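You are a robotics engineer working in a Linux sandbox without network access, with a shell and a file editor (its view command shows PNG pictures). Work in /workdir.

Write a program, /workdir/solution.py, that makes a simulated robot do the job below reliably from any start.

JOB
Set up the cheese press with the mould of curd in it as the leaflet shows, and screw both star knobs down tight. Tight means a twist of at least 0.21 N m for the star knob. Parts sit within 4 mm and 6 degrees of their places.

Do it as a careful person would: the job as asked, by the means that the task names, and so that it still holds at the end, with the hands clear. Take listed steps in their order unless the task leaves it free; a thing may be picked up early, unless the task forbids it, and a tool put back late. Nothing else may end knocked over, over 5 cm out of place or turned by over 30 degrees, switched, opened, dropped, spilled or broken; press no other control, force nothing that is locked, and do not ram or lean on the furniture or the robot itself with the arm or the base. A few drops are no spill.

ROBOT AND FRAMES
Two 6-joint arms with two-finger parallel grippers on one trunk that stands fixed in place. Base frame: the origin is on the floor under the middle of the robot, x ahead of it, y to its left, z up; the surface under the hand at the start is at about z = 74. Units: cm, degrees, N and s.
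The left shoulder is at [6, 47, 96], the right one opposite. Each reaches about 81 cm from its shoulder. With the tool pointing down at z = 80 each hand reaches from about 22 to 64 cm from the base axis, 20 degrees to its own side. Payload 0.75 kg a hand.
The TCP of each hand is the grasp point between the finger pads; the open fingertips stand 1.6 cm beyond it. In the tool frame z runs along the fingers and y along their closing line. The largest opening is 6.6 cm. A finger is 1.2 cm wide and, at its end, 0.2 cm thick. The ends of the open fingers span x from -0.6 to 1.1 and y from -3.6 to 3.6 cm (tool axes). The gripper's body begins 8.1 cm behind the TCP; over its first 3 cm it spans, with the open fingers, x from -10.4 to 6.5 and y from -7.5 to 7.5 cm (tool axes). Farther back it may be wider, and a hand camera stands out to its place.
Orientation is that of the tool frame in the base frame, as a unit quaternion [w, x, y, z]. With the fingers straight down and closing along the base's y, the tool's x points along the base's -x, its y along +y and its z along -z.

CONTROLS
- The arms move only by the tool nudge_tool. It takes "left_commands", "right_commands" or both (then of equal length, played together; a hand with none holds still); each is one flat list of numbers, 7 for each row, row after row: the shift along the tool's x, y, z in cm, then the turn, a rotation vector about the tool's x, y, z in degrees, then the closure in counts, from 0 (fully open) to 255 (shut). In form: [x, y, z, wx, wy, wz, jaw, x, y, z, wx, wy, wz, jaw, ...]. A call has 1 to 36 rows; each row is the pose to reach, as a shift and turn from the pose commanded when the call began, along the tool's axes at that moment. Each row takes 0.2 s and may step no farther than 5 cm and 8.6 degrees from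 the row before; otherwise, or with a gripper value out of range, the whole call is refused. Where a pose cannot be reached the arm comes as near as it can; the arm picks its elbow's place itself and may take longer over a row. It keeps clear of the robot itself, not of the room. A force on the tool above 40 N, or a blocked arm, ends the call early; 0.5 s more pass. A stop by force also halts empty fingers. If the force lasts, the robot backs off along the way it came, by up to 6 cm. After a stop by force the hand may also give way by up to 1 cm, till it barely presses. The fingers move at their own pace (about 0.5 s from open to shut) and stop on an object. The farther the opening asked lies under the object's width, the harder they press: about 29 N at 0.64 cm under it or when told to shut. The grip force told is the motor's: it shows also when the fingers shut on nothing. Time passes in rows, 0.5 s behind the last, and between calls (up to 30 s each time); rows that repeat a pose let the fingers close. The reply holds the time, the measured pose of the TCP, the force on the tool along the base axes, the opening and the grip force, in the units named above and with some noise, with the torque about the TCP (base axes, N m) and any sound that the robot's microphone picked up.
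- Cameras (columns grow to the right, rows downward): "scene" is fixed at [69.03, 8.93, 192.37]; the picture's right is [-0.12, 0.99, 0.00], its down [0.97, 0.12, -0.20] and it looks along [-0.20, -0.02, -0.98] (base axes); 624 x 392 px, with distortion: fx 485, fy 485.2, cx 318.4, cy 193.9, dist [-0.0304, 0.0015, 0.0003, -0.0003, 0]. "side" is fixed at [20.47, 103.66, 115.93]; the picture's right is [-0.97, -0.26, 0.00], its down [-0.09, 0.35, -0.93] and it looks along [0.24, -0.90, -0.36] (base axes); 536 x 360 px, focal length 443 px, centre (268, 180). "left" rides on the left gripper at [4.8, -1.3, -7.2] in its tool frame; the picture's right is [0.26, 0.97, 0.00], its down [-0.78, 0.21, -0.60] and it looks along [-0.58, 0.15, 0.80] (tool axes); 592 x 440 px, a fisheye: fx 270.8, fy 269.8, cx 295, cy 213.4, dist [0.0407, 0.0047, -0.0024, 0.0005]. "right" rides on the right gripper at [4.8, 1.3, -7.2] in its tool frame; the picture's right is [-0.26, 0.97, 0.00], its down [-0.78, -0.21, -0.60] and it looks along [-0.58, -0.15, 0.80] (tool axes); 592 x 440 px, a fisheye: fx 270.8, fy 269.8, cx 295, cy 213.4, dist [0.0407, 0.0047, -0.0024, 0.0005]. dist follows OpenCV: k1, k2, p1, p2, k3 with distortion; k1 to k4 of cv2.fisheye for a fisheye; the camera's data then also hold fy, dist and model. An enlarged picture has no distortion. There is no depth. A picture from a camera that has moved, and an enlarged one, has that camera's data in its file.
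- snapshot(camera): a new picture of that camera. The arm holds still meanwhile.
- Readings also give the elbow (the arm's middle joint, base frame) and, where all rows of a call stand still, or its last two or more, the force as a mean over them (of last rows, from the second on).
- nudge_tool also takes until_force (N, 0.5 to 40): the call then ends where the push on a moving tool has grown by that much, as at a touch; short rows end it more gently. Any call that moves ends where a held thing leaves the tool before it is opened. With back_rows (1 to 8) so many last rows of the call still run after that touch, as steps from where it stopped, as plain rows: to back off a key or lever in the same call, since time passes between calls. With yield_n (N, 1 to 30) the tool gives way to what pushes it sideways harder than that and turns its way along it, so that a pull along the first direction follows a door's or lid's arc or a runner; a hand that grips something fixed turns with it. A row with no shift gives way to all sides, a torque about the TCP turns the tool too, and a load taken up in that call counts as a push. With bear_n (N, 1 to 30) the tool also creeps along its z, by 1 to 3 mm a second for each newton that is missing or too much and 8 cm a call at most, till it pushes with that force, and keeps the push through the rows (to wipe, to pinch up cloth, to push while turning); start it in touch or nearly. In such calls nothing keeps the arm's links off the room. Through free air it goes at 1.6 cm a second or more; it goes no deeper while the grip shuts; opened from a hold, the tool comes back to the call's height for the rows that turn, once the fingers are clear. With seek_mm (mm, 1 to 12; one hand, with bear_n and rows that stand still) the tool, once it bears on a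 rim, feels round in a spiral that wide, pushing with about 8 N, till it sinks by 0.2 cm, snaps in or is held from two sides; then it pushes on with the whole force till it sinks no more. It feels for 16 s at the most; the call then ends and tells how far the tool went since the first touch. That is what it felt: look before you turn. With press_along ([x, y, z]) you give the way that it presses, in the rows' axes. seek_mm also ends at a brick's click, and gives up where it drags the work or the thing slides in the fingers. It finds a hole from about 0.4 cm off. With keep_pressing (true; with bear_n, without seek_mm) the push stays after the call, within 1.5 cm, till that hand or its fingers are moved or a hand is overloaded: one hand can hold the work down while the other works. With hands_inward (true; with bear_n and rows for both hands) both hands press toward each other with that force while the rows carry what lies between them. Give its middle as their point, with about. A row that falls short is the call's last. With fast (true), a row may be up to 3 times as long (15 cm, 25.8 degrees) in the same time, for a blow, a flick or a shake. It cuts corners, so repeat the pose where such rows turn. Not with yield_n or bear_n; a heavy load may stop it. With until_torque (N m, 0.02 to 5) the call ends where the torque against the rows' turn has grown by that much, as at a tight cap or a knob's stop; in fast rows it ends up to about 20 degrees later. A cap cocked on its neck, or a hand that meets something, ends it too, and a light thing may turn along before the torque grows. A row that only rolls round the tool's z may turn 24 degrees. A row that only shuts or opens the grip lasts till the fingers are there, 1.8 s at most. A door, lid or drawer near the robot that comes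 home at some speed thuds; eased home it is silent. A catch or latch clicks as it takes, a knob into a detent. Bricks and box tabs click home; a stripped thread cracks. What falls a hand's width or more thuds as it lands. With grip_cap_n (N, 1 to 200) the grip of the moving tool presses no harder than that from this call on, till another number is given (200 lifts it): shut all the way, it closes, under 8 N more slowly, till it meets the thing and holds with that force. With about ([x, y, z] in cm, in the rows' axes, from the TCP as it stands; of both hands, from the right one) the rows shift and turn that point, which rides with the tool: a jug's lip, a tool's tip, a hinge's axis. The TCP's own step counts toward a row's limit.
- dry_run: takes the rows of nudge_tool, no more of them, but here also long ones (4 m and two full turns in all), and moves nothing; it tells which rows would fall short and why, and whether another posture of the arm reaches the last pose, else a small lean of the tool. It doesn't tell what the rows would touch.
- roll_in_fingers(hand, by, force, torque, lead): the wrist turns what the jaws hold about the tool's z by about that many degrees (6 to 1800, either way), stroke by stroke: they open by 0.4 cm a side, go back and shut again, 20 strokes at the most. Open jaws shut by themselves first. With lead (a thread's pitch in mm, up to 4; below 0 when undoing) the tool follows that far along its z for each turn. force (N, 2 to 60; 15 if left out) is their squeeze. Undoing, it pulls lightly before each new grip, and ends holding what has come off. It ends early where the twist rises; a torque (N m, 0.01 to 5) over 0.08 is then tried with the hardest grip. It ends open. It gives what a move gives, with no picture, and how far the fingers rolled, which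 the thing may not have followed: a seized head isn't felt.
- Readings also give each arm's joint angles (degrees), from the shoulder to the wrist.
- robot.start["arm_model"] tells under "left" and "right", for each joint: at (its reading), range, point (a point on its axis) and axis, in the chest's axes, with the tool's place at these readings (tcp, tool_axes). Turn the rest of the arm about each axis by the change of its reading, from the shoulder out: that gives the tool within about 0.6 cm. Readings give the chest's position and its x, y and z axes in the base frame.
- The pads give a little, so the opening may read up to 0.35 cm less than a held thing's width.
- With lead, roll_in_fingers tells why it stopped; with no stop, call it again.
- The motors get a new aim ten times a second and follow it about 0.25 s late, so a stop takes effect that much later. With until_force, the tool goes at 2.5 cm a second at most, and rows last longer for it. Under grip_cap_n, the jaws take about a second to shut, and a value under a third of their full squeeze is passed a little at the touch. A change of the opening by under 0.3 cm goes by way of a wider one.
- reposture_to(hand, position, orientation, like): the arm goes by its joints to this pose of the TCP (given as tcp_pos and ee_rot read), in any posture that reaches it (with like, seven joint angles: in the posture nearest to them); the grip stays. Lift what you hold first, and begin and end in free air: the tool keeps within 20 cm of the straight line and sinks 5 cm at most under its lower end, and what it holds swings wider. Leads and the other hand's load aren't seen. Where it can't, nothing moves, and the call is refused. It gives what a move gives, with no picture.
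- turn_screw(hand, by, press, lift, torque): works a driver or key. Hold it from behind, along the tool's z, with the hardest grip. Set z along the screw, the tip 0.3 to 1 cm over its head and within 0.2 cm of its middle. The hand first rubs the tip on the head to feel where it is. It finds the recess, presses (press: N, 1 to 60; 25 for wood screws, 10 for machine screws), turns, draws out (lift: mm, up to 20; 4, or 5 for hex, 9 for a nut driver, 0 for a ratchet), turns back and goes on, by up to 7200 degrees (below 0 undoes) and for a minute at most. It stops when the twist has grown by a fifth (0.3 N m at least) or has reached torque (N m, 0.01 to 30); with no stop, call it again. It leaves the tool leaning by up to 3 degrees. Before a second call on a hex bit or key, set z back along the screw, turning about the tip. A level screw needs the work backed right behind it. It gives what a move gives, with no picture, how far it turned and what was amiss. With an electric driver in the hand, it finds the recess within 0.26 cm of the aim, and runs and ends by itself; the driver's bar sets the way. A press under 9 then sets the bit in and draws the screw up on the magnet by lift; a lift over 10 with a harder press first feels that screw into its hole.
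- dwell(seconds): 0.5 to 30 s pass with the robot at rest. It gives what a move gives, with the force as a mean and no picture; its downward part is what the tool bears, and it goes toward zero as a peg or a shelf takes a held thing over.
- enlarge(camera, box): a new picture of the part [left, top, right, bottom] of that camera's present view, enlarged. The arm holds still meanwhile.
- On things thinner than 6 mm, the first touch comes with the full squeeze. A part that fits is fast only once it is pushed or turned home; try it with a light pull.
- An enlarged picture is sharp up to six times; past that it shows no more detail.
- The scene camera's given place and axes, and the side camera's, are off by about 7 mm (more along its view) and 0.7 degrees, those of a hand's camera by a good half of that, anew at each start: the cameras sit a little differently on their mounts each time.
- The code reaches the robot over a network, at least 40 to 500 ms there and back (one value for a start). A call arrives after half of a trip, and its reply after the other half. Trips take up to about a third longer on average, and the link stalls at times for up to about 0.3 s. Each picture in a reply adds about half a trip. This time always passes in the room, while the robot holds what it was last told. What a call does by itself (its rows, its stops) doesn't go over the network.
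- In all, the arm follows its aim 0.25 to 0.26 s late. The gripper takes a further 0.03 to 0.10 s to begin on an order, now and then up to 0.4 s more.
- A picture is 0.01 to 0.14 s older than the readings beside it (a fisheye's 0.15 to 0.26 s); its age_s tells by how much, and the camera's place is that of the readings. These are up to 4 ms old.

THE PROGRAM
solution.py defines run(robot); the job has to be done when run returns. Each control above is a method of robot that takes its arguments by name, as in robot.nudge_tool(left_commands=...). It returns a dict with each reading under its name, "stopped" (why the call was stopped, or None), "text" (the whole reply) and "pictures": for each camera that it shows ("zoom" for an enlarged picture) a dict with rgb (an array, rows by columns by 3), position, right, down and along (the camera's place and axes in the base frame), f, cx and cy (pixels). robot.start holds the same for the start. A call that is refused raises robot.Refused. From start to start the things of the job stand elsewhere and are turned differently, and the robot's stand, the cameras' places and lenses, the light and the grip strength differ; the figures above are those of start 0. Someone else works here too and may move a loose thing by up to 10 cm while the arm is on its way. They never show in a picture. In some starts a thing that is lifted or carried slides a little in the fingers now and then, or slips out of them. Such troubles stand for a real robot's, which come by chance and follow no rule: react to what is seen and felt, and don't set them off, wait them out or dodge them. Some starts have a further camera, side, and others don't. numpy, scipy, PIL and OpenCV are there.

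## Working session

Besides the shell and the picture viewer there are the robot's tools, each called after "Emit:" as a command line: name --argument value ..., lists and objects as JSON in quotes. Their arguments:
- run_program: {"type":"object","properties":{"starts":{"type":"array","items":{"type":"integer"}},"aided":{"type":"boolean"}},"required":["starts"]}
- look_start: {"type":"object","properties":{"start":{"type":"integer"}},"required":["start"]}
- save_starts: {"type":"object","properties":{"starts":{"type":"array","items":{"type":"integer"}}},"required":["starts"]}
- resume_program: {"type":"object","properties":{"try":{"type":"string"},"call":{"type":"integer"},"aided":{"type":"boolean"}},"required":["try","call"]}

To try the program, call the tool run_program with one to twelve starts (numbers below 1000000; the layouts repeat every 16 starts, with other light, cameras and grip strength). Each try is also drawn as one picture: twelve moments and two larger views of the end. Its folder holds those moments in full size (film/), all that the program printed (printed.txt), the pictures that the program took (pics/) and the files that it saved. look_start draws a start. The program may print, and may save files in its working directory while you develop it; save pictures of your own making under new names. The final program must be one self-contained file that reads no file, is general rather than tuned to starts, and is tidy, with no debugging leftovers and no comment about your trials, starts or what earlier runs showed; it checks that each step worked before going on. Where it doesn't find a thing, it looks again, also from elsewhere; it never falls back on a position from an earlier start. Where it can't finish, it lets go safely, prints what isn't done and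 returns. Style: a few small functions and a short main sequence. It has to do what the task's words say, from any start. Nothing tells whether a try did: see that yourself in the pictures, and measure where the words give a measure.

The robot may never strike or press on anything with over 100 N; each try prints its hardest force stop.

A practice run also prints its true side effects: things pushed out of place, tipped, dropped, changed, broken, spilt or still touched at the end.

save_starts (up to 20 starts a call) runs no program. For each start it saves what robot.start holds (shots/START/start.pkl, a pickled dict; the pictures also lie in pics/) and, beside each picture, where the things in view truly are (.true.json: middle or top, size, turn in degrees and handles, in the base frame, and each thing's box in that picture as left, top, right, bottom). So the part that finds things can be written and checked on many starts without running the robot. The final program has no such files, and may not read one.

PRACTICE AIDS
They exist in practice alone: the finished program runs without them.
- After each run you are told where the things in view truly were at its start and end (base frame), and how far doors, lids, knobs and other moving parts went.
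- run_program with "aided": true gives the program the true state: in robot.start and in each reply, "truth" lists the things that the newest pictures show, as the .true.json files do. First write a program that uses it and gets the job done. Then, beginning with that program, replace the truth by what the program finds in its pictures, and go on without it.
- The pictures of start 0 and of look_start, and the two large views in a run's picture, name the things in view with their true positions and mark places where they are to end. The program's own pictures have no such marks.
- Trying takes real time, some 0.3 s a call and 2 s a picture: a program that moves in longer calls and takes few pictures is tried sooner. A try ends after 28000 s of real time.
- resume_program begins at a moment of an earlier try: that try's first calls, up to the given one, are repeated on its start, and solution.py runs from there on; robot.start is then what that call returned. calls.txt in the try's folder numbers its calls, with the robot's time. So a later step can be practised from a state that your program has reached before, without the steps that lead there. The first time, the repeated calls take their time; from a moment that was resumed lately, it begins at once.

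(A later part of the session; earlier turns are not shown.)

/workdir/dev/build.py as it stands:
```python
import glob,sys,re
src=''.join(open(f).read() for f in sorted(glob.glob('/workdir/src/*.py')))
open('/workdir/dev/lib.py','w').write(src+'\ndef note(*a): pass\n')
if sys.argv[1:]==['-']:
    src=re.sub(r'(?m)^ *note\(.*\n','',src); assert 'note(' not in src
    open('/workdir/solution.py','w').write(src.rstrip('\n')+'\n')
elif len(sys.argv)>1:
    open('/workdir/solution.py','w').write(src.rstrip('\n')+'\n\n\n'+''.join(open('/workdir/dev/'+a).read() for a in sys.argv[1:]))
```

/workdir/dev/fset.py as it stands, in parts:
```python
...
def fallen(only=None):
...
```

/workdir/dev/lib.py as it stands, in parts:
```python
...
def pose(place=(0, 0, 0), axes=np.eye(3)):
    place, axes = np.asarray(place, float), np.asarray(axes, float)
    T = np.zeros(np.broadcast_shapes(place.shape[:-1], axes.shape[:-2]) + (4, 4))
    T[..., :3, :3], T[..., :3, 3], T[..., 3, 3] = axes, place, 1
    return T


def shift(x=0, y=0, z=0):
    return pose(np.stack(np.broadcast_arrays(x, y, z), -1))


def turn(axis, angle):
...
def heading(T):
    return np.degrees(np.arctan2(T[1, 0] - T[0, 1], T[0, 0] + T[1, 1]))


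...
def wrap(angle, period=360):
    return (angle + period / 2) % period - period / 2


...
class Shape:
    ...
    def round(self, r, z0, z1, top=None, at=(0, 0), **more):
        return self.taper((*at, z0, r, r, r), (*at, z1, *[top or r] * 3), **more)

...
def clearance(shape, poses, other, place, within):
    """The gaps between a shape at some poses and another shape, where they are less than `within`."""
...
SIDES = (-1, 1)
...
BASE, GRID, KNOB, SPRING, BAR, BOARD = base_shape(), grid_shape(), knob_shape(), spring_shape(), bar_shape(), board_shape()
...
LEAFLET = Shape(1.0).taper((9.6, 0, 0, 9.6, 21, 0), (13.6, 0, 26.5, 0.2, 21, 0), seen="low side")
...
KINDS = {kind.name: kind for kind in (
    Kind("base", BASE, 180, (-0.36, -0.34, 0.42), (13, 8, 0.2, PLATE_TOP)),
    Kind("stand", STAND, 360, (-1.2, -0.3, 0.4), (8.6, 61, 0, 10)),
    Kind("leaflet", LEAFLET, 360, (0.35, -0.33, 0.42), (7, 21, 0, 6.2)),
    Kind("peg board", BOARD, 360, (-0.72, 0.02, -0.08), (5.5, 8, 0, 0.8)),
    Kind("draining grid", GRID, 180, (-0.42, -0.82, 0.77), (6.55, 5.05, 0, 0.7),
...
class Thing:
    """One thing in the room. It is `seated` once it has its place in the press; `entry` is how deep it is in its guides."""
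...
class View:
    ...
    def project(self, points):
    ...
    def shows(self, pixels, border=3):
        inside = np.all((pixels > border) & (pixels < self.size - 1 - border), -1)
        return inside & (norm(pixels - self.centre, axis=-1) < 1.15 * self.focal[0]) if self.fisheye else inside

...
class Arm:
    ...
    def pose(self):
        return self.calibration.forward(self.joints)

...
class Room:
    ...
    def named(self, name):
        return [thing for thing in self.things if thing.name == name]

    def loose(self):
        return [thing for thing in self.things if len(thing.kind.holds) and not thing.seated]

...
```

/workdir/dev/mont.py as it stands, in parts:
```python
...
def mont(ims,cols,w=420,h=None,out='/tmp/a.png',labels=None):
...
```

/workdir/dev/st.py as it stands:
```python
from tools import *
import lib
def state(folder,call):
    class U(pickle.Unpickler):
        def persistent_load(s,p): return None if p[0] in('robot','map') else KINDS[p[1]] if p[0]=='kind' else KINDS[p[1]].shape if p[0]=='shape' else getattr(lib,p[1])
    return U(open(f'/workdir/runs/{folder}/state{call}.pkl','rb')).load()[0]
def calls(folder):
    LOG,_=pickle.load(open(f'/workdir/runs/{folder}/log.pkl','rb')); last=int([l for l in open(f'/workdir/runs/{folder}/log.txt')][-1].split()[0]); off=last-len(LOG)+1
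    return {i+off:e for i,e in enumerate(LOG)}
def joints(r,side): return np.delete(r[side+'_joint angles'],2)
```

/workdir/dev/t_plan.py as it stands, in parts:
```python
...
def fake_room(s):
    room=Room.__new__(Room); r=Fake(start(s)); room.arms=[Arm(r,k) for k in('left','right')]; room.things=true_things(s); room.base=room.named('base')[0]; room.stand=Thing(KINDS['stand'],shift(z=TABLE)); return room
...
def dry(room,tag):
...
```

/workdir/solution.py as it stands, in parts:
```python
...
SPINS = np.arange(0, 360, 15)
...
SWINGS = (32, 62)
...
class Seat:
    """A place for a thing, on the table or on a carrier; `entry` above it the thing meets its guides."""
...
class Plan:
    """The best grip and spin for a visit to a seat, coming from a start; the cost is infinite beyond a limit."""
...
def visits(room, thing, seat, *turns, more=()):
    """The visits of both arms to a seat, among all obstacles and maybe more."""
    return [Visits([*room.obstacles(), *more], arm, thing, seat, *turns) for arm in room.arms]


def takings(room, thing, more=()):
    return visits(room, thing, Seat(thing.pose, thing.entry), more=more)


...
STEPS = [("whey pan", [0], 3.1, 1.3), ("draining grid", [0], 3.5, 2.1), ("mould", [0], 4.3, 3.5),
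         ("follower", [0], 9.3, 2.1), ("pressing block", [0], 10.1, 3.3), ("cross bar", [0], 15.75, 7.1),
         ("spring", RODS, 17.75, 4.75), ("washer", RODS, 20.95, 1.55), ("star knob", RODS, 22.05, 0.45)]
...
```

```bash
cd /workdir/dev; python3 build.py; grep -h "DROP spring" ../data/fallen/*/log.txt | cut -c1-140; cat > t_sp1.py <<'E'
from fset import *
ims=[];labs=[]
for n,room,tiles,H,T in fallen():
    for t in T:
        if t['kind']=='spring' and 3<t.get('tilt',0)<170:
            best=max(tiles,key=lambda v:np.min([*v.project(t['at']),*(v.size-v.project(t['at']))]))
            for v in [best]+H:
                c=v.project(t['at']); r=int(3.2*v.focal[0]/norm(t['at']-v.pose[:3,3]))+3
                ims.append(cv2.getRectSubPix(v.rgb[...,::-1].copy(),(2*r,2*r),tuple(map(float,c))) if v.shows(c) else np.zeros((9,9,3),np.uint8)); labs.append(n[9:]+' %d'%r)
            print(n,t['centre'],t['yaw'],t['tilt'],t['size'])
mont(ims,8,190,190,labels=labs)
E
python3 t_sp1.py
```

```text
 51 DROP spring 2.37 lean 0.0 (array([-0.6, -1.2,  1.6]), 0, [1.6, 1.6, 3.2])
 75 DROP spring 3.55 lean 0.0 (array([-0.6, -1.1,  1.6]), 0, [1.6, 1.6, 3.2])
 92 DROP spring 6.66 lean 0.0 (array([-1.8, -3.1,  0.7]), 90, [1.6, 1.6, 3.2])
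117 DROP spring 3.73 lean 40.0 (array([-0.3, -1.2,  1.6]), 0, [1.6, 1.6, 3.2])
136 DROP spring 6.86 lean 40.0 (array([-0.1, -0.8,  1.6]), 0, [1.6, 1.6, 3.2])
159 DROP spring 16.36 lean 40.0 (array([-0.2, -0.9,  1.6]), 0, [1.6, 1.6, 3.2])
 52 DROP spring 2.39 lean 0.0 (array([1.9, 0.2, 1.6]), 0, [1.6, 1.6, 3.2])
 69 DROP spring 4.97 lean 0.0 (array([1.6, 0.1, 1.6]), 0, [1.6, 1.6, 3.2])
 86 DROP spring 6.52 lean 0.0 (array([1.4, 0.1, 1.6]), 0, [1.6, 1.6, 3.2])
111 DROP spring 4.74 lean 0.0 (array([2.3, 0.6, 1.6]), 0, [1.6, 1.6, 3.2])
128 DROP spring 6.4 lean 0.0 (array([2.5, 0.7, 1.6]), 0, [1.6, 1.6, 3.2])
149 DROP spring 18.32 lean 0.0 (array([2.4, 0.8, 1.6]), 0, [1.6, 1.6, 3.2])
 52 DROP spring 1.88 lean 0.0 (array([1.5, 0.2, 1.6]), 0, [1.6, 1.6, 3.2])
 70 DROP spring 3.21 lean 0.0 (array([1.6, 0.2, 1.6]), 0, [1.6, 1.6, 3.2])
 87 DROP spring 8.06 lean 0.0 (array([1.7, 0.1, 1.6]), 0, [1.6, 1.6, 3.2])
110 DROP spring 4.06 lean 0.0 (array([1.8, 0.4, 1.6]), 0, [1.6, 1.6, 3.2])
128 DROP spring 6.48 lean 0.0 (array([2.2, 0.1, 1.6]), 0, [1.6, 1.6, 3.2])
150 DROP spring 15.25 lean 0.0 (array([2.2, 0.2, 1.6]), 0, [1.6, 1.6, 3.2])
 51 DROP spring 1.66 lean 0.0 (array([-1.3,  0.8,  1.6]), 0, [1.6, 1.6, 3.2])
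 68 DROP spring 3.71 lean 0.0 (array([-1.4,  0.8,  1.6]), 0, [1.6, 1.6, 3.2])
 85 DROP spring 5.85 lean 0.0 (array([-1.1,  0.9,  1.6]), 0, [1.6, 1.6, 3.2])
103 DROP spring 4.43 lean 0.0 (array([-1.2,  0.8,  1.6]), 0, [1.6, 1.6, 3.2])
120 DROP spring 8.42 lean 0.0 (array([-1.1,  0.8,  1.6]), 0, [1.6, 1.6, 3.2])
138 DROP spring 16.66 lean 0.0 (array([-1.1,  0.6,  1.6]), 0, [1.6, 1.6, 3.2])
 54 DROP spring 2.12 lean 0.0 (array([0.6, 0.9, 1.6]), 0, [1.6, 1.6, 3.2])
 73 DROP spring 3.25 lean 0.0 (array([0.8, 0.9, 1.6]), 0, [1.6, 1.6, 3.2])
 90 DROP spring 6.09 lean 0.0 (array([1. , 0.9, 1.6]), 0, [1.6, 1.6, 3.2])
108 DROP spring 4.46 lean 0.0 (array([0.5, 1.1, 1.6]), 0, [1.6, 1.6, 3.2])
125 DROP spring 7.18 lean 0.0 (array([0.4, 1.1, 1.6]), 0, [1.6, 1.6, 3.2])
142 DROP spring 14.06 lean 0.0 (array([0.5, 1.2, 1.6]), 0, [1.6, 1.6, 3.2])
 51 DROP spring 2.0 lean 5.0 (array([0.3, 0.7, 1.6]), 0, [1.6, 1.6, 3.2])
 69 DROP spring 3.69 lean 0.0 (array([0.3, 0.5, 1.6]), 0, [1.6, 1.6, 3.2])
 86 DROP spring 5.69 lean 0.0 (array([0.3, 0.5, 1.6]), 0, [1.6, 1.6, 3.2])
111 DROP spring 4.37 lean 30.0 (array([2.9, 0.4, 0.7]), 90, [1.6, 1.6, 3.2])
 51 DROP spring 2.24 lean 0.0 (array([-0.2,  0.6,  1.6]), 0, [1.6, 1.6, 3.2])
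 68 DROP spring 4.65 lean 0.0 (array([-0.2,  0.6,  1.6]), 0, [1.6, 1.6, 3.2])
 85 DROP spring 7.45 lean 0.0 (array([-0.1,  0.5,  1.6]), 0, [1.6, 1.6, 3.2])
104 DROP spring 4.9 lean 0.0 (array([3. , 0.9, 0.7]), 90, [1.6, 1.6, 3.2])
 51 DROP spring 2.41 lean 0.0 (array([-0.2, -0.3,  1.6]), 0, [1.6, 1.6, 3.2])
 68 DROP spring 4.5 lean 0.0 (array([-0.2, -0.3,  1.6]), 0, [1.6, 1.6, 3.2])
 86 DROP spring 8.55 lean 0.0 (array([-0.1, -0.2,  1.6]), 0, [1.6, 1.6, 3.2])
105 DROP spring 3.62 lean 0.0 (array([-0.4, -0.1,  1.6]), 0, [1.6, 1.6, 3.2])
122 DROP spring 8.29 lean 0.0 (array([-0.5, -0.2,  1.6]), 0, [1.6, 1.6, 3.2])
140 DROP spring 17.01 lean 0.0 (array([-0.4, -0.1,  1.6]), 0, [1.6, 1.6, 3.2])
023_start0 [37.9, -6.3, 74.7] 135.0 90 [1.6, 1.6, 3.2]
023_start2 [75.2, -40.6, 74.7] 90.0 90 [1.6, 1.6, 3.2]
023_start4 [58.9, -24.0, 74.7] 96.0 90 [1.6, 1.6, 3.2]
```

View /tmp/a.png

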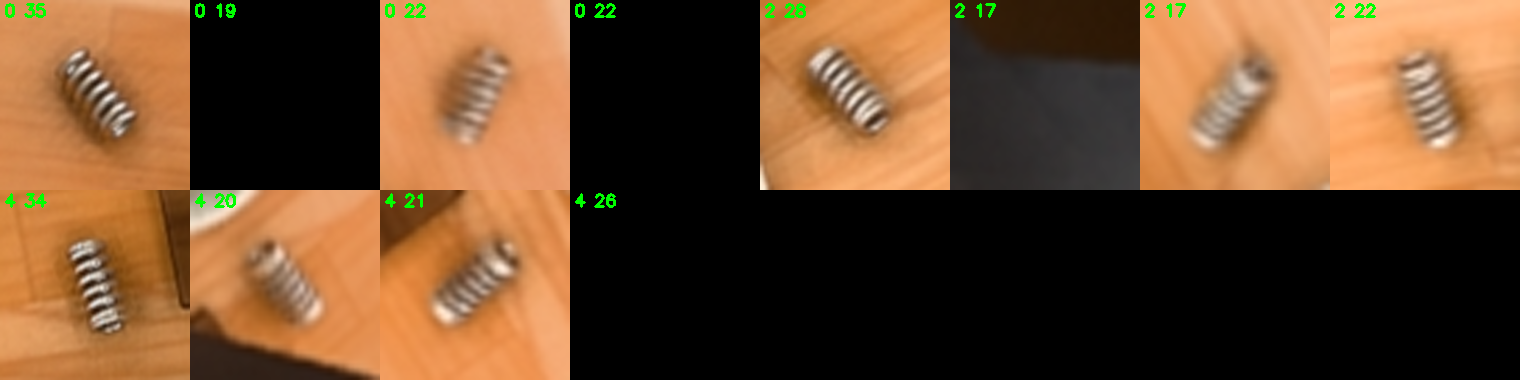

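```bash
cd /workdir/dev; cat t_plan3.py; echo ------; cat t_plan2.py | head -50; echo -----; cat st.py; cat t_fall2.py | head -40
```

```text
from t_plan import *
rng=np.random.default_rng(int(sys.argv[1]))
for _ in range(int(sys.argv[2])):
    s=int(rng.integers(16)); room=fake_room(s)
    while True:
        t=room.loose()[rng.integers(12)]; a=rng.uniform(0,6.28); d=rng.uniform(4,10); T=shift(d*np.cos(a),d*np.sin(a))@t.pose@turn('z',rng.uniform(-30,30)); T[2,3]=74
        if min(norm(T[:2,3]-[6,k*47]) for k in (-1,1))>70 or abs(T[1,3])>55: continue
        if all(clearance(t.shape,T[None],o.shape,o.pose,3)[0]>1 for o in room.obstacles() if o is not t): break
    t.pose=T; dry(room,'%d %s(%.0f,%.0f)'%(s,t.name,*T[:2,3]))
------
from st import *
from t_plan import dry
for a in sys.argv[1:]:
    f,c=a.split(':'); S=sorted(int(p.split('state')[-1][:-4]) for p in glob.glob(f'/workdir/runs/{f}/state*.pkl'))
    room=state(f,S[int(c)]); room.stand=Thing(KINDS['stand'],Calibration.stand(np.mean([arm.calibration.errors for arm in room.arms],0))@shift(z=TABLE))
    dry(room,a)
-----
from tools import *
import lib
def state(folder,call):
    class U(pickle.Unpickler):
        def persistent_load(s,p): return None if p[0] in('robot','map') else KINDS[p[1]] if p[0]=='kind' else KINDS[p[1]].shape if p[0]=='shape' else getattr(lib,p[1])
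    return U(open(f'/workdir/runs/{folder}/state{call}.pkl','rb')).load()[0]
def calls(folder):
    LOG,_=pickle.load(open(f'/workdir/runs/{folder}/log.pkl','rb')); last=int([l for l in open(f'/workdir/runs/{folder}/log.txt')][-1].split()[0]); off=last-len(LOG)+1
    return {i+off:e for i,e in enumerate(LOG)}
def joints(r,side): return np.delete(r[side+'_joint angles'],2)
from fset import *
n,room,tiles,H,T=next(fallen(['10']))
name=sys.argv[1]; kind=KINDS[name]; _,xs,h,e=[s for s in STEPS if s[0]==name][0]; seat=Seat(shift(xs[0],0,h),e,room.base)
print(room.base.pose[:2,3])
for at in ((32,-25),(45,-35),(55,-30),(62,-35),(68,-35)):
    out=[]
    for P in list(lying(kind,shift(*at,74)))[:12]:
        t=Thing(kind,P); room.things=[room.base,t]; c=cheapest(takings(room,t)).cost
        p=plan_carry(room,t,seat) if c<np.inf else None
        out.append('%3.0f/%3.0f%s'%(c,p.cost,'d' if p.cost<np.inf and p.seat.carrier else 'r') if p else '   -    ')
    print(at,*out,flush=True)
```

```bash
cd /workdir/dev; cat t_plan.py; cat tr.py | head -30; python3 - <<'E'
from t_plan import *
import collections
D=collections.defaultdict(list)
for s in range(16):
    room=fake_room(s)
    for t in room.things: D[t.name].append([*t.pose[:2,3],heading(t.pose)])
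for k,v in D.items():
    v=np.array(v); r=np.hypot(v[:,0]-6,abs(v[:,1])-47)
    print('%-15s'%k,'x %.0f..%.0f y %.0f..%.0f  reach %.0f..%.0f'%(v[:,0].min(),v[:,0].max(),v[:,1].min(),v[:,1].max(),r.min(),r.max()), 'head',np.sort(wrap(v[:,2],180)).round() if k in('base','leaflet','peg board','draining grid') else '')
E
```

```text
"""t_plan.py [-m seed] layouts: dry run of the planner; -m moves things at random"""
from tools import *
class Fake:
    def __init__(s,st): s.start=st
def fake_room(s):
    room=Room.__new__(Room); r=Fake(start(s)); room.arms=[Arm(r,k) for k in('left','right')]; room.things=true_things(s); room.base=room.named('base')[0]; room.stand=Thing(KINDS['stand'],shift(z=TABLE)); return room
def lean(p): return round(180-slant(p.grip))
def dry(room,tag):
    out=[]; t0=time.time()
    for n,places,z,entry in STEPS:
        seats=[Seat(shift(x,0,z),entry,room.base) for x in places]
        for seat in seats:
            if any(t.name==n and t.seated and norm(t.pose[:3,3]-seat.pose[:3,3])<1 for t in room.things): continue
            o=n.split()[-1][:4]+':'
            try:
              for _ in range(6):
                p=plan_move(room,n,seat,seats[-1]); t=p.thing; o+=('' if t.name==n else '[%s]'%t.name)+'%s%d/%d'%(p.arm.side[0],lean(p),p.cost); t.pose=p.seat.pose; t.pose[2,3]-=.4*(t.name=='washer' and not p.seat.carrier)
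                if p.seat.carrier: t.seated=True; break
                o+='>(%.0f,%.0f)>'%tuple(t.pose[:2,3])
              else: raise Trouble
            except Trouble:
                t=[t for t in room.loose() if t.name==n][0]; o+='!!!!!(%.0f,%.0f)'%tuple(t.pose[:2,3]); t.pose=seat.pose; t.seated=True
            out.append(o)
    for k in room.named('star knob'):
        try: p=stance(room,k); out.append('%s%d/%d/sw%d'%(p.arm.side[0],lean(p),p.cost,p.swing))
        except Trouble: out.append('!!!!!stance')
    print(tag,'%.0fs'%(time.time()-t0),' '.join(out),flush=True)
if __name__=='__main__':
  for s in (map(int,sys.argv[1:]) if len(sys.argv)>1 else range(16)): dry(fake_room(s),s)
import json,glob,pickle, numpy as np
def truth(s):
    T={}
    for f in glob.glob(f'/workdir/shots/{s}/pics/*.true.json'):
        for t in json.load(open(f))['things']:
            T[(t['name'],tuple(t['centre']))]=t
    return [T[k] for k in sorted(T)]
def start(s): return pickle.load(open(f'/workdir/shots/{s}/start.pkl','rb'))
washer          x 52..70 y -48..-16  reach 46..64 head 
mould           x 30..73 y -34..-2  reach 34..69 head 
cross bar       x 40..64 y 29..56  reach 36..59 head 
draining grid   x 52..70 y -1..36  reach 49..73 head [-88. -83. -82. -81. -81. -79. -69. -68. -18.  56.  72.  72.  74.  81.  87.  89.]
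follower        x 21..79 y -58..-19  reach 21..73 head 
peg board       x 54..67 y -48..-17  reach 48..62 head [-8. -7. -3. -1.  0.  0.  0.  0.  0.  0.  0. 10. 12. 12.]
base            x 41..54 y -14..13  reach 48..63 head [-88. -86. -21. -18.  -1.   1.   2.   5.  11.  12.  14.  35.  81.  84.  85.  89.]
pressing block  x 30..68 y -58..-1  reach 27..75 head 
spring          x 25..73 y -62..12  reach 23..70 head 
star knob       x 29..77 y -52..-8  reach 25..71 head 
whey pan        x 33..61 y 7..36  reach 33..60 head 
leaflet         x 73..73 y -19..-14  reach 73..74 head [-4. -1.]
```

```bash
cd /workdir/dev; cat > t_plan4.py <<'E'
"""synthetic layouts: t_plan4.py first count"""
from t_plan import *
import collections
R=[fake_room(s) for s in range(16)]
def gaps(room):
    L=[t for t in room.things if t.name!='washer']
    return sorted(min(clearance(t.shape,t.pose[None],o.shape,o.pose,6)[0] for o in L if o is not t) for t in L)
def synth(seed):
    rng=np.random.default_rng(seed); room=fake_room(0)
    while True:
        donor=R[rng.integers(16)]; y=rng.uniform(-15,15)
        base=Thing(KINDS['base'],shift(rng.uniform(40,54),y,74)@turn('z',rng.choice([rng.uniform(-40,40),rng.uniform(75,105),rng.uniform(0,180)],p=[.4,.4,.2])))
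        things=[base]+[Thing(t.kind,t.pose.copy()) for t in donor.named('leaflet')]
        if not donor.named('leaflet'): things.append(Thing(KINDS['leaflet'],shift(73,rng.uniform(-20,15),74)))
        if clearance(BASE,base.pose[None],LEAFLET,things[1].pose,3)[0]<2.5: continue
        for name in ['peg board','cross bar','draining grid','whey pan','mould','follower','pressing block','spring','spring','star knob','star knob']:
            for _ in range(300):
                d=R[rng.integers(16)]; c=d.named(name)
                if not c: continue
                t=c[rng.integers(len(c))]; spin=rng.normal()*(4 if name=='peg board' else 15)
                T=shift(*rng.normal(size=2)*4+[0,(y-d.base.pose[1,3])*.8],74-t.pose[2,3])@t.pose@turn('z',spin)
                r=min(norm(T[:2,3]-[6,k*47]) for k in (-1,1))
                if r>(63 if name=='peg board' else 72) or abs(T[1,3])>62 or not 20<T[0,3]<78: continue
                if all(clearance(t.shape,T[None],o.shape,o.pose,3)[0]>(2.5 if o is base else 1.5) for o in things+[room.stand]): break
            else: break
            things.append(Thing(t.kind,T))
            if name=='peg board': things+=[Thing(KINDS['washer'],T@shift(2.5*k,-.5,1.8)) for k in SIDES]
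        else: break
    room.things,room.base=things,base; return room
if __name__=='__main__':
    if len(sys.argv)<2:
        for r in R: print(np.round(gaps(r)[:8],1),[np.round(t.pose[:2,3]) for t in r.named('leaflet')],[round(min(norm(t.pose[:2,3]-[6,k*47]) for k in(-1,1))) for t in r.loose()])
    else:
        for s in range(int(sys.argv[1]),int(sys.argv[1])+int(sys.argv[2])):
            room=synth(s); dry(room,'%d (%.0f,%.0f,%.0f)'%(s,*room.base.pose[:2,3],heading(room.base.pose)))
E
python3 t_plan4.py; export OMP_NUM_THREADS=1 OPENBLAS_NUM_THREADS=1; (timeout 540 python3 t_plan4.py 0 100 > /tmp/p4a.txt 2>&1 &) ; timeout 540 python3 t_plan4.py 100 100 > /tmp/p4b.txt 2>&1; cat /tmp/p4?.txt | wc -l; cat /tmp/p4?.txt | grep -c '!!!'; cat /tmp/p4?.txt | grep '!!!' | cut -c1-330
```

```text
[3.1 3.1 3.3 3.3 4.5 5.3 5.5 5.5] [] [56, 60, 68, 36, 55, 37, 45, 54, 70, 45, 67, 35]
[0.  0.  3.1 3.9 4.3 4.3 4.9 5.3] [] [49, 54, 34, 41, 63, 21, 61, 31, 50, 39, 54, 46]
[2.4 2.4 2.5 2.5 3.9 4.6 5.6 5.7] [array([ 73., -14.])] [54, 59, 36, 56, 57, 37, 44, 23, 67, 45, 57, 42]
[3.4 3.4 3.9 4.  4.  5.  5.5 5.5] [array([ 73., -19.])] [51, 56, 41, 49, 70, 30, 57, 41, 69, 55, 65, 44]
[2.9 2.9 3.1 3.1 3.6 5.  6.  6. ] [] [56, 61, 47, 42, 66, 56, 72, 44, 55, 35, 67, 50]
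[3.3 3.3 3.3 3.3 3.4 3.4 4.1 4.1] [] [47, 52, 46, 38, 62, 35, 34, 65, 64, 25, 64, 54]
[3.4 3.4 3.8 4.9 6.  6.  6.  6. ] [] [46, 51, 37, 44, 60, 26, 49, 36, 57, 65, 71, 47]
[1.6 1.6 3.1 3.1 3.9 3.9 4.2 4.2] [] [59, 64, 69, 45, 66, 45, 75, 42, 52, 54, 62, 55]
[2.5 2.5 2.7 2.7 3.2 3.8 3.8 4. ] [] [57, 62, 50, 58, 68, 36, 67, 55, 62, 41, 60, 51]
[3.5 3.5 3.7 3.7 3.8 4.7 5.8 5.9] [] [58, 63, 48, 49, 73, 45, 68, 38, 60, 65, 71, 60]
[1.8 1.8 2.6 2.6 3.2 3.4 3.7 3.9] [] [57, 62, 45, 52, 62, 62, 44, 37, 55, 50, 71, 48]
[4.3 4.3 5.4 5.8 6.  6.  6.  6. ] [] [52, 57, 42, 43, 55, 30, 69, 47, 68, 40, 55, 33]
[3.  3.  3.1 3.7 5.1 5.8 6.  6. ] [] [47, 52, 48, 54, 63, 37, 35, 34, 41, 28, 64, 49]
[3.2 3.2 3.3 5.8 6.  6.  6.  6. ] [] [49, 54, 43, 59, 68, 73, 27, 42, 50, 58, 57, 50]
[2.  2.  2.9 2.9 3.1 3.5 4.  4. ] [] [51, 56, 53, 55, 49, 36, 61, 47, 61, 42, 71, 40]
[2.6 2.6 3.  3.  3.3 4.3 4.3 4.9] [] [57, 61, 50, 48, 65, 41, 71, 56, 70, 53, 68, 35]
172
2
22 (41,-9,178) 2s pan:l10/7 grid:l30/37 moul:r0/1 foll:r0/1 bloc:r30/17 bar:!!!!!(67,44) spri:r30/17 spri:r0/1 wash:r20/11 wash:r0/1 knob:r25/14 knob:r0/0 r25/12/sw32 r0/0/sw62
135 (53,-7,33) 10s pan:l0/0>(31,0)>r0/2 grid:l40/46 moul:r5/6 foll:r15/10 bloc:r15/8 bar:l0/1>(31,0)>r10/6 spri:r0/1 spri:r55/36 wash:r10/6 wash:r55/32 knob:r5/4 knob:!!!!!(77,-49) r5/2/sw62 r60/76/sw32
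```

```bash
cd /workdir/dev
cat > t_plan5.py <<'E'
from t_plan4 import *
for s,name in ((22,'cross bar'),(135,'star knob')):
    room=synth(s); print(s,[(t.name,*np.round(t.pose[:2,3]),round(heading(t.pose))) for t in room.things])
    for t in room.named(name):
        print(name,t.pose[:2,3],'taking',[Plan(v).cost for v in takings(room,t)],'raw',[v.costs.min() for v in takings(room,t)])
    _,xs,h,e=[q for q in STEPS if q[0]==name][0]
    for x in xs:
        seat=Seat(shift(x,0,h),e,room.base); spins,swing=((0,180) if t.kind.period==180 else SPINS),SWINGS[0]*(name=='star knob')
        print(' seat',seat.pose[:3,3],[Plan(v).cost for v in visits(room,t,seat,spins,swing)])
E
python3 t_plan5.py; cat /tmp/p4?.txt | python3 -c "
import sys,re,numpy as np
c=[max(int(x) for x in re.findall(r'[lr]\d+/(\d+)',l)) for l in sys.stdin]; print(np.percentile(c,[50,75,90,95,99]))"; python3 t_plan.py | cut -c1-260
```

```text
22 [('base', np.float64(41.0), np.float64(-9.0), 178), ('leaflet', np.float64(73.0), np.float64(9.0), 0), ('peg board', np.float64(52.0), np.float64(-39.0), -171), ('washer', np.float64(55.0), np.float64(-38.0), -171), ('washer', np.float64(50.0), np.float64(-38.0), -171), ('cross bar', np.float64(67.0), np.float64(44.0), 76), ('draining grid', np.float64(56.0), np.float64(15.0), -88), ('whey pan', np.float64(38.0), np.float64(23.0), -59), ('mould', np.float64(27.0), np.float64(-29.0), 95), ('follower', np.float64(39.0), np.float64(-46.0), -94), ('pressing block', np.float64(69.0), np.float64(-23.0), -175), ('spring', np.float64(59.0), np.float64(-56.0), -177), ('spring', np.float64(72.0), np.float64(-58.0), 55), ('star knob', np.float64(54.0), np.float64(-50.0), -73), ('star knob', np.float64(53.0), np.float64(-24.0), -146)]
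cross bar [67.167 44.478] taking [inf, inf] raw [np.float64(inf), np.float64(inf)]
 seat [41.24  -9.021 89.75 ] [np.float64(35.119361877441406), np.float64(0.0)]
135 [('base', np.float64(53.0), np.float64(-7.0), 33), ('leaflet', np.float64(73.0), np.float64(-2.0), 0), ('peg board', np.float64(64.0), np.float64(-49.0), 172), ('washer', np.float64(67.0), np.float64(-49.0), 172), ('washer', np.float64(62.0), np.float64(-48.0), 172), ('cross bar', np.float64(52.0), np.float64(45.0), -44), ('draining grid', np.float64(67.0), np.float64(28.0), -97), ('whey pan', np.float64(51.0), np.float64(15.0), 56), ('mould', np.float64(42.0), np.float64(-28.0), -153), ('follower', np.float64(28.0), np.float64(-44.0), -88), ('pressing block', np.float64(55.0), np.float64(-22.0), -114), ('spring', np.float64(34.0), np.float64(-29.0), 108), ('spring', np.float64(40.0), np.float64(-40.0), 120), ('star knob', np.float64(39.0), np.float64(-46.0), 144), ('star knob', np.float64(77.0), np.float64(-49.0), -153)]
star knob [ 39.012 -46.067] taking [inf, np.float64(0.0)] raw [np.float64(inf), np.float64(0.0)]
star knob [ 77.17  -48.893] taking [inf, np.float64(54.798042553253865)] raw [np.float64(inf), np.float64(12.12765923399517)]
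 seat [ 44.241 -12.051  96.05 ] [np.float64(48.494527192825146), np.float64(2.5)]
 seat [60.98  -1.104 96.05 ] [np.float64(85.45815384118819), np.float64(81.1020070429519)]
[ 42.    51.    61.8   71.35 227.19]
0 16s pan:l0/2 grid:l30/33 moul:r30/16>(31,0)>l0/0 foll:r0/1>(31,0)>l5/4 bloc:l10/5 bar:l20/13 spri:l10/7 spri:l45/77 wash:r0/0>(31,0)>l10/16 wash:r35/18 knob:l45/28 knob:r40/37 l20/10/sw62 r45/22/sw32
1 4s pan:l5/5 grid:l30/40 moul:r0/1 foll:r10/7 bloc:r10/6 bar:l0/1>(31,12)>r5/3 spri:r0/1 spri:r35/20 wash:r0/1 wash:r35/19 knob:r0/1 knob:r40/23 r0/0/sw62 r40/20/sw32
2 3s pan:r15/17 grid:l55/61 moul:r0/1 foll:r10/7 bloc:r15/9 bar:l0/1>(31,0)>r25/17 spri:r40/25 spri:r30/16 wash:r40/22 wash:r10/5 knob:r50/30 knob:r15/8 l50/25/sw32 r15/7/sw32
3 9s pan:l20/15 grid:l45/39 moul:r0/0 foll:r0/1 bloc:r0/1 bar:[spring]r35/45>(31,8)>l0/1>(35,4)>r0/0 spri:r20/10 spri:r0/1 wash:r20/11 wash:r0/1 knob:r25/14 knob:r0/1 r0/0/sw62 r25/12/sw32
4 6s pan:l10/8 grid:l45/47 moul:r0/0 foll:r0/1 bloc:r55/38 bar:l0/1>(35,4)>r0/0 spri:r20/11 spri:r0/1 wash:r20/10 wash:r10/6 knob:r35/19 knob:r0/1 r0/0/sw62 r25/12/sw32
5 4s pan:l0/0>(31,4)>r0/0 grid:l30/40 moul:r0/0 foll:r0/1 bloc:r0/1 bar:l0/1>(35,4)>r0/1 spri:r20/12 spri:r25/13 wash:r0/1 wash:r25/13 knob:r20/12 knob:r30/18 r35/17/sw32 r0/0/sw62
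6 4s pan:l5/4 grid:l30/37 moul:r0/1 foll:r0/2 bloc:r0/0 bar:l0/1>(31,12)>r5/4 spri:r0/1 spri:r20/12 wash:r0/1 wash:r20/11 knob:r25/15 knob:r45/40 r0/0/sw62 r25/12/sw32
7 3s pan:l0/5 grid:l35/43 moul:r30/17 foll:r0/1 bloc:r50/62 bar:l0/1>(31,8)>r0/0 spri:r45/24 spri:r0/1 wash:r40/22 wash:r5/3 knob:r50/32 knob:r15/8 l45/22/sw32 r0/0/sw62
8 2s pan:l0/1 grid:l30/39 moul:r0/0 foll:r5/4 bloc:r30/16 bar:l25/16 spri:r0/1 spri:r40/21 wash:r0/0 wash:r40/21 knob:r0/2 knob:r50/30 r5/2/sw62 l15/8/sw32
9 4s pan:l0/0 grid:l50/56 moul:r0/1 foll:r10/6 bloc:r35/19 bar:l0/3 spri:r5/5 spri:r0/1>(27,0)>l0/0 wash:r0/1 wash:r50/27 knob:r45/34 knob:r25/15>(27,-4)>l0/0 l0/0/sw62 r5/2/sw62
10 3s pan:l5/4 grid:l40/35 moul:r0/1 foll:r15/8 bloc:r15/9 bar:l0/1>(31,0)>r15/9 spri:r50/28 spri:r5/4 wash:r50/27 wash:r10/8 knob:r40/33>(31,0)>l25/15 knob:r10/6 r15/7/sw62 l25/12/sw32
11 10s pan:l0/1 grid:l30/38 moul:l10/7 foll:r25/15 bloc:r35/19 bar:l0/1 spri:r35/19 spri:r50/26 wash:r35/19 wash:r45/25 knob:r45/25 knob:r0/1>(31,-4)>l40/22 l35/18/sw32 l0/0/sw62
12 7s pan:r0/1 grid:l0/2>(31,4)>l30/36 moul:r0/0 foll:r0/1 bloc:r0/1 bar:l0/1>(35,0)>r0/0 spri:r0/1 spri:r15/9 wash:r0/1 wash:r15/8 knob:r20/14 knob:r20/12 r20/10/sw32 r0/0/sw62
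13 4s pan:l20/12 grid:l55/47 moul:r0/1 foll:r50/41 bloc:r5/4 bar:l0/1>(31,4)>r0/0 spri:r0/1 spri:r40/22 wash:r0/1 wash:r40/22 knob:r0/1 knob:r50/28 r50/26/sw32 r0/0/sw62
14 7s pan:l0/1 grid:l50/47 moul:l15/8 foll:r45/24 bloc:r45/26 bar:l20/37 spri:r0/0>(31,0)>l15/8 spri:r35/18 wash:r0/0>(31,0)>l15/18 wash:r35/18 knob:r0/1>(31,0)>l20/11 knob:r50/46 l20/10/sw32 r45/22/sw32
15 14s pan:l0/1 grid:l30/53 moul:l0/0 foll:r45/25 bloc:r45/24 bar:l0/1 spri:r40/23 spri:r40/25>(31,0)>l20/11 wash:r40/22 wash:r10/16>(31,0)>l20/22 knob:r50/38 knob:r0/0>(31,0)>l25/14 l25/12/sw32 l0/0/sw62
```

```bash
cd /workdir && ls && ls runs | tail -8 && wc -l src/*.py && diff -r src data/src_026 | head -120
```

```text
__pycache__
data
dev
pics
runs
shots
solution.py
src
start0
026_start57
026_start58
026_start60
026_start62
026_start63
028_start55
029_start55
030_start55
   89 src/a_geometry.py
  103 src/b_shapes.py
  171 src/c_parts.py
  162 src/d_vision.py
  132 src/e_table.py
  144 src/f_survey.py
  247 src/g_arm.py
  215 src/h_room.py
  232 src/i_plan.py
  173 src/j_skills.py
   73 src/k_screw.py
   61 src/l_main.py
 1802 total
diff -r src/j_skills.py data/src_026/j_skills.py
48,49c48
<     guided = seat.entry > 1
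<     for step, goal in enumerate([*np.arange(seat.entry - 1.2, 0.3, -1.5), -0.25 if guided else -0.5, -1.1, -1.7]):
---
>     for step, goal in enumerate([*np.arange(seat.entry - 1.2, 0.3, -1.5), -0.5, -1.1, -1.7]):
55c54
<         rests = goal + 0.3 < height() < 0.55 or guided and height() < 0.1
---
>         rests = goal + 0.3 < height() < 0.55 or seat.carrier and height() < -0.1
diff -r src/k_screw.py data/src_026/k_screw.py
29,34d28
< def knob_heading(room, arm, knob):
<     """Looks how a knob on its rod is turned."""
<     room.measure(arm, room.look(arm, True), knob, [0.03, 0.03, 0.03, 0, 0, 4], [0.03, 0.03, 0.1, 0, 0, 15])
<     return heading(knob.pose)
< 
< 
36c30
<     """Turns a knob by strokes down to its washer, or from there by most of a turn; tells whether it stood firm."""
---
>     """Turns a knob by strokes down to its washer, or from there by most of a turn; tells whether it has come tight."""
45c39
<     before, tight = knob_heading(room, arm, knob), False
---
>     room.measure(arm, room.look(arm, True), knob, [0.03, 0.03, 0.03, 0, 0, 4], [0.03, 0.03, 0.1, 0, 0, 15])
46a41
>     tight = False
61,63c56
<     firm = tight and abs(wrap(knob_heading(room, arm, knob) - before, 60)) < 6
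<     note("FIRM", tight, firm, turned, wrap(before - heading(knob.pose), 60))
<     return firm
---
>     return tight
67c60
<     """Screws the knobs down in turn, so that the bar stays level, until neither gives way to a tight twist twice running."""
---
>     """Screws the knobs down in turn, so that the bar stays level, until both have proved tight twice running."""
69c62
<     for _ in range(10):
---
>     for _ in range(8):
73a67,68
> 
> 
```

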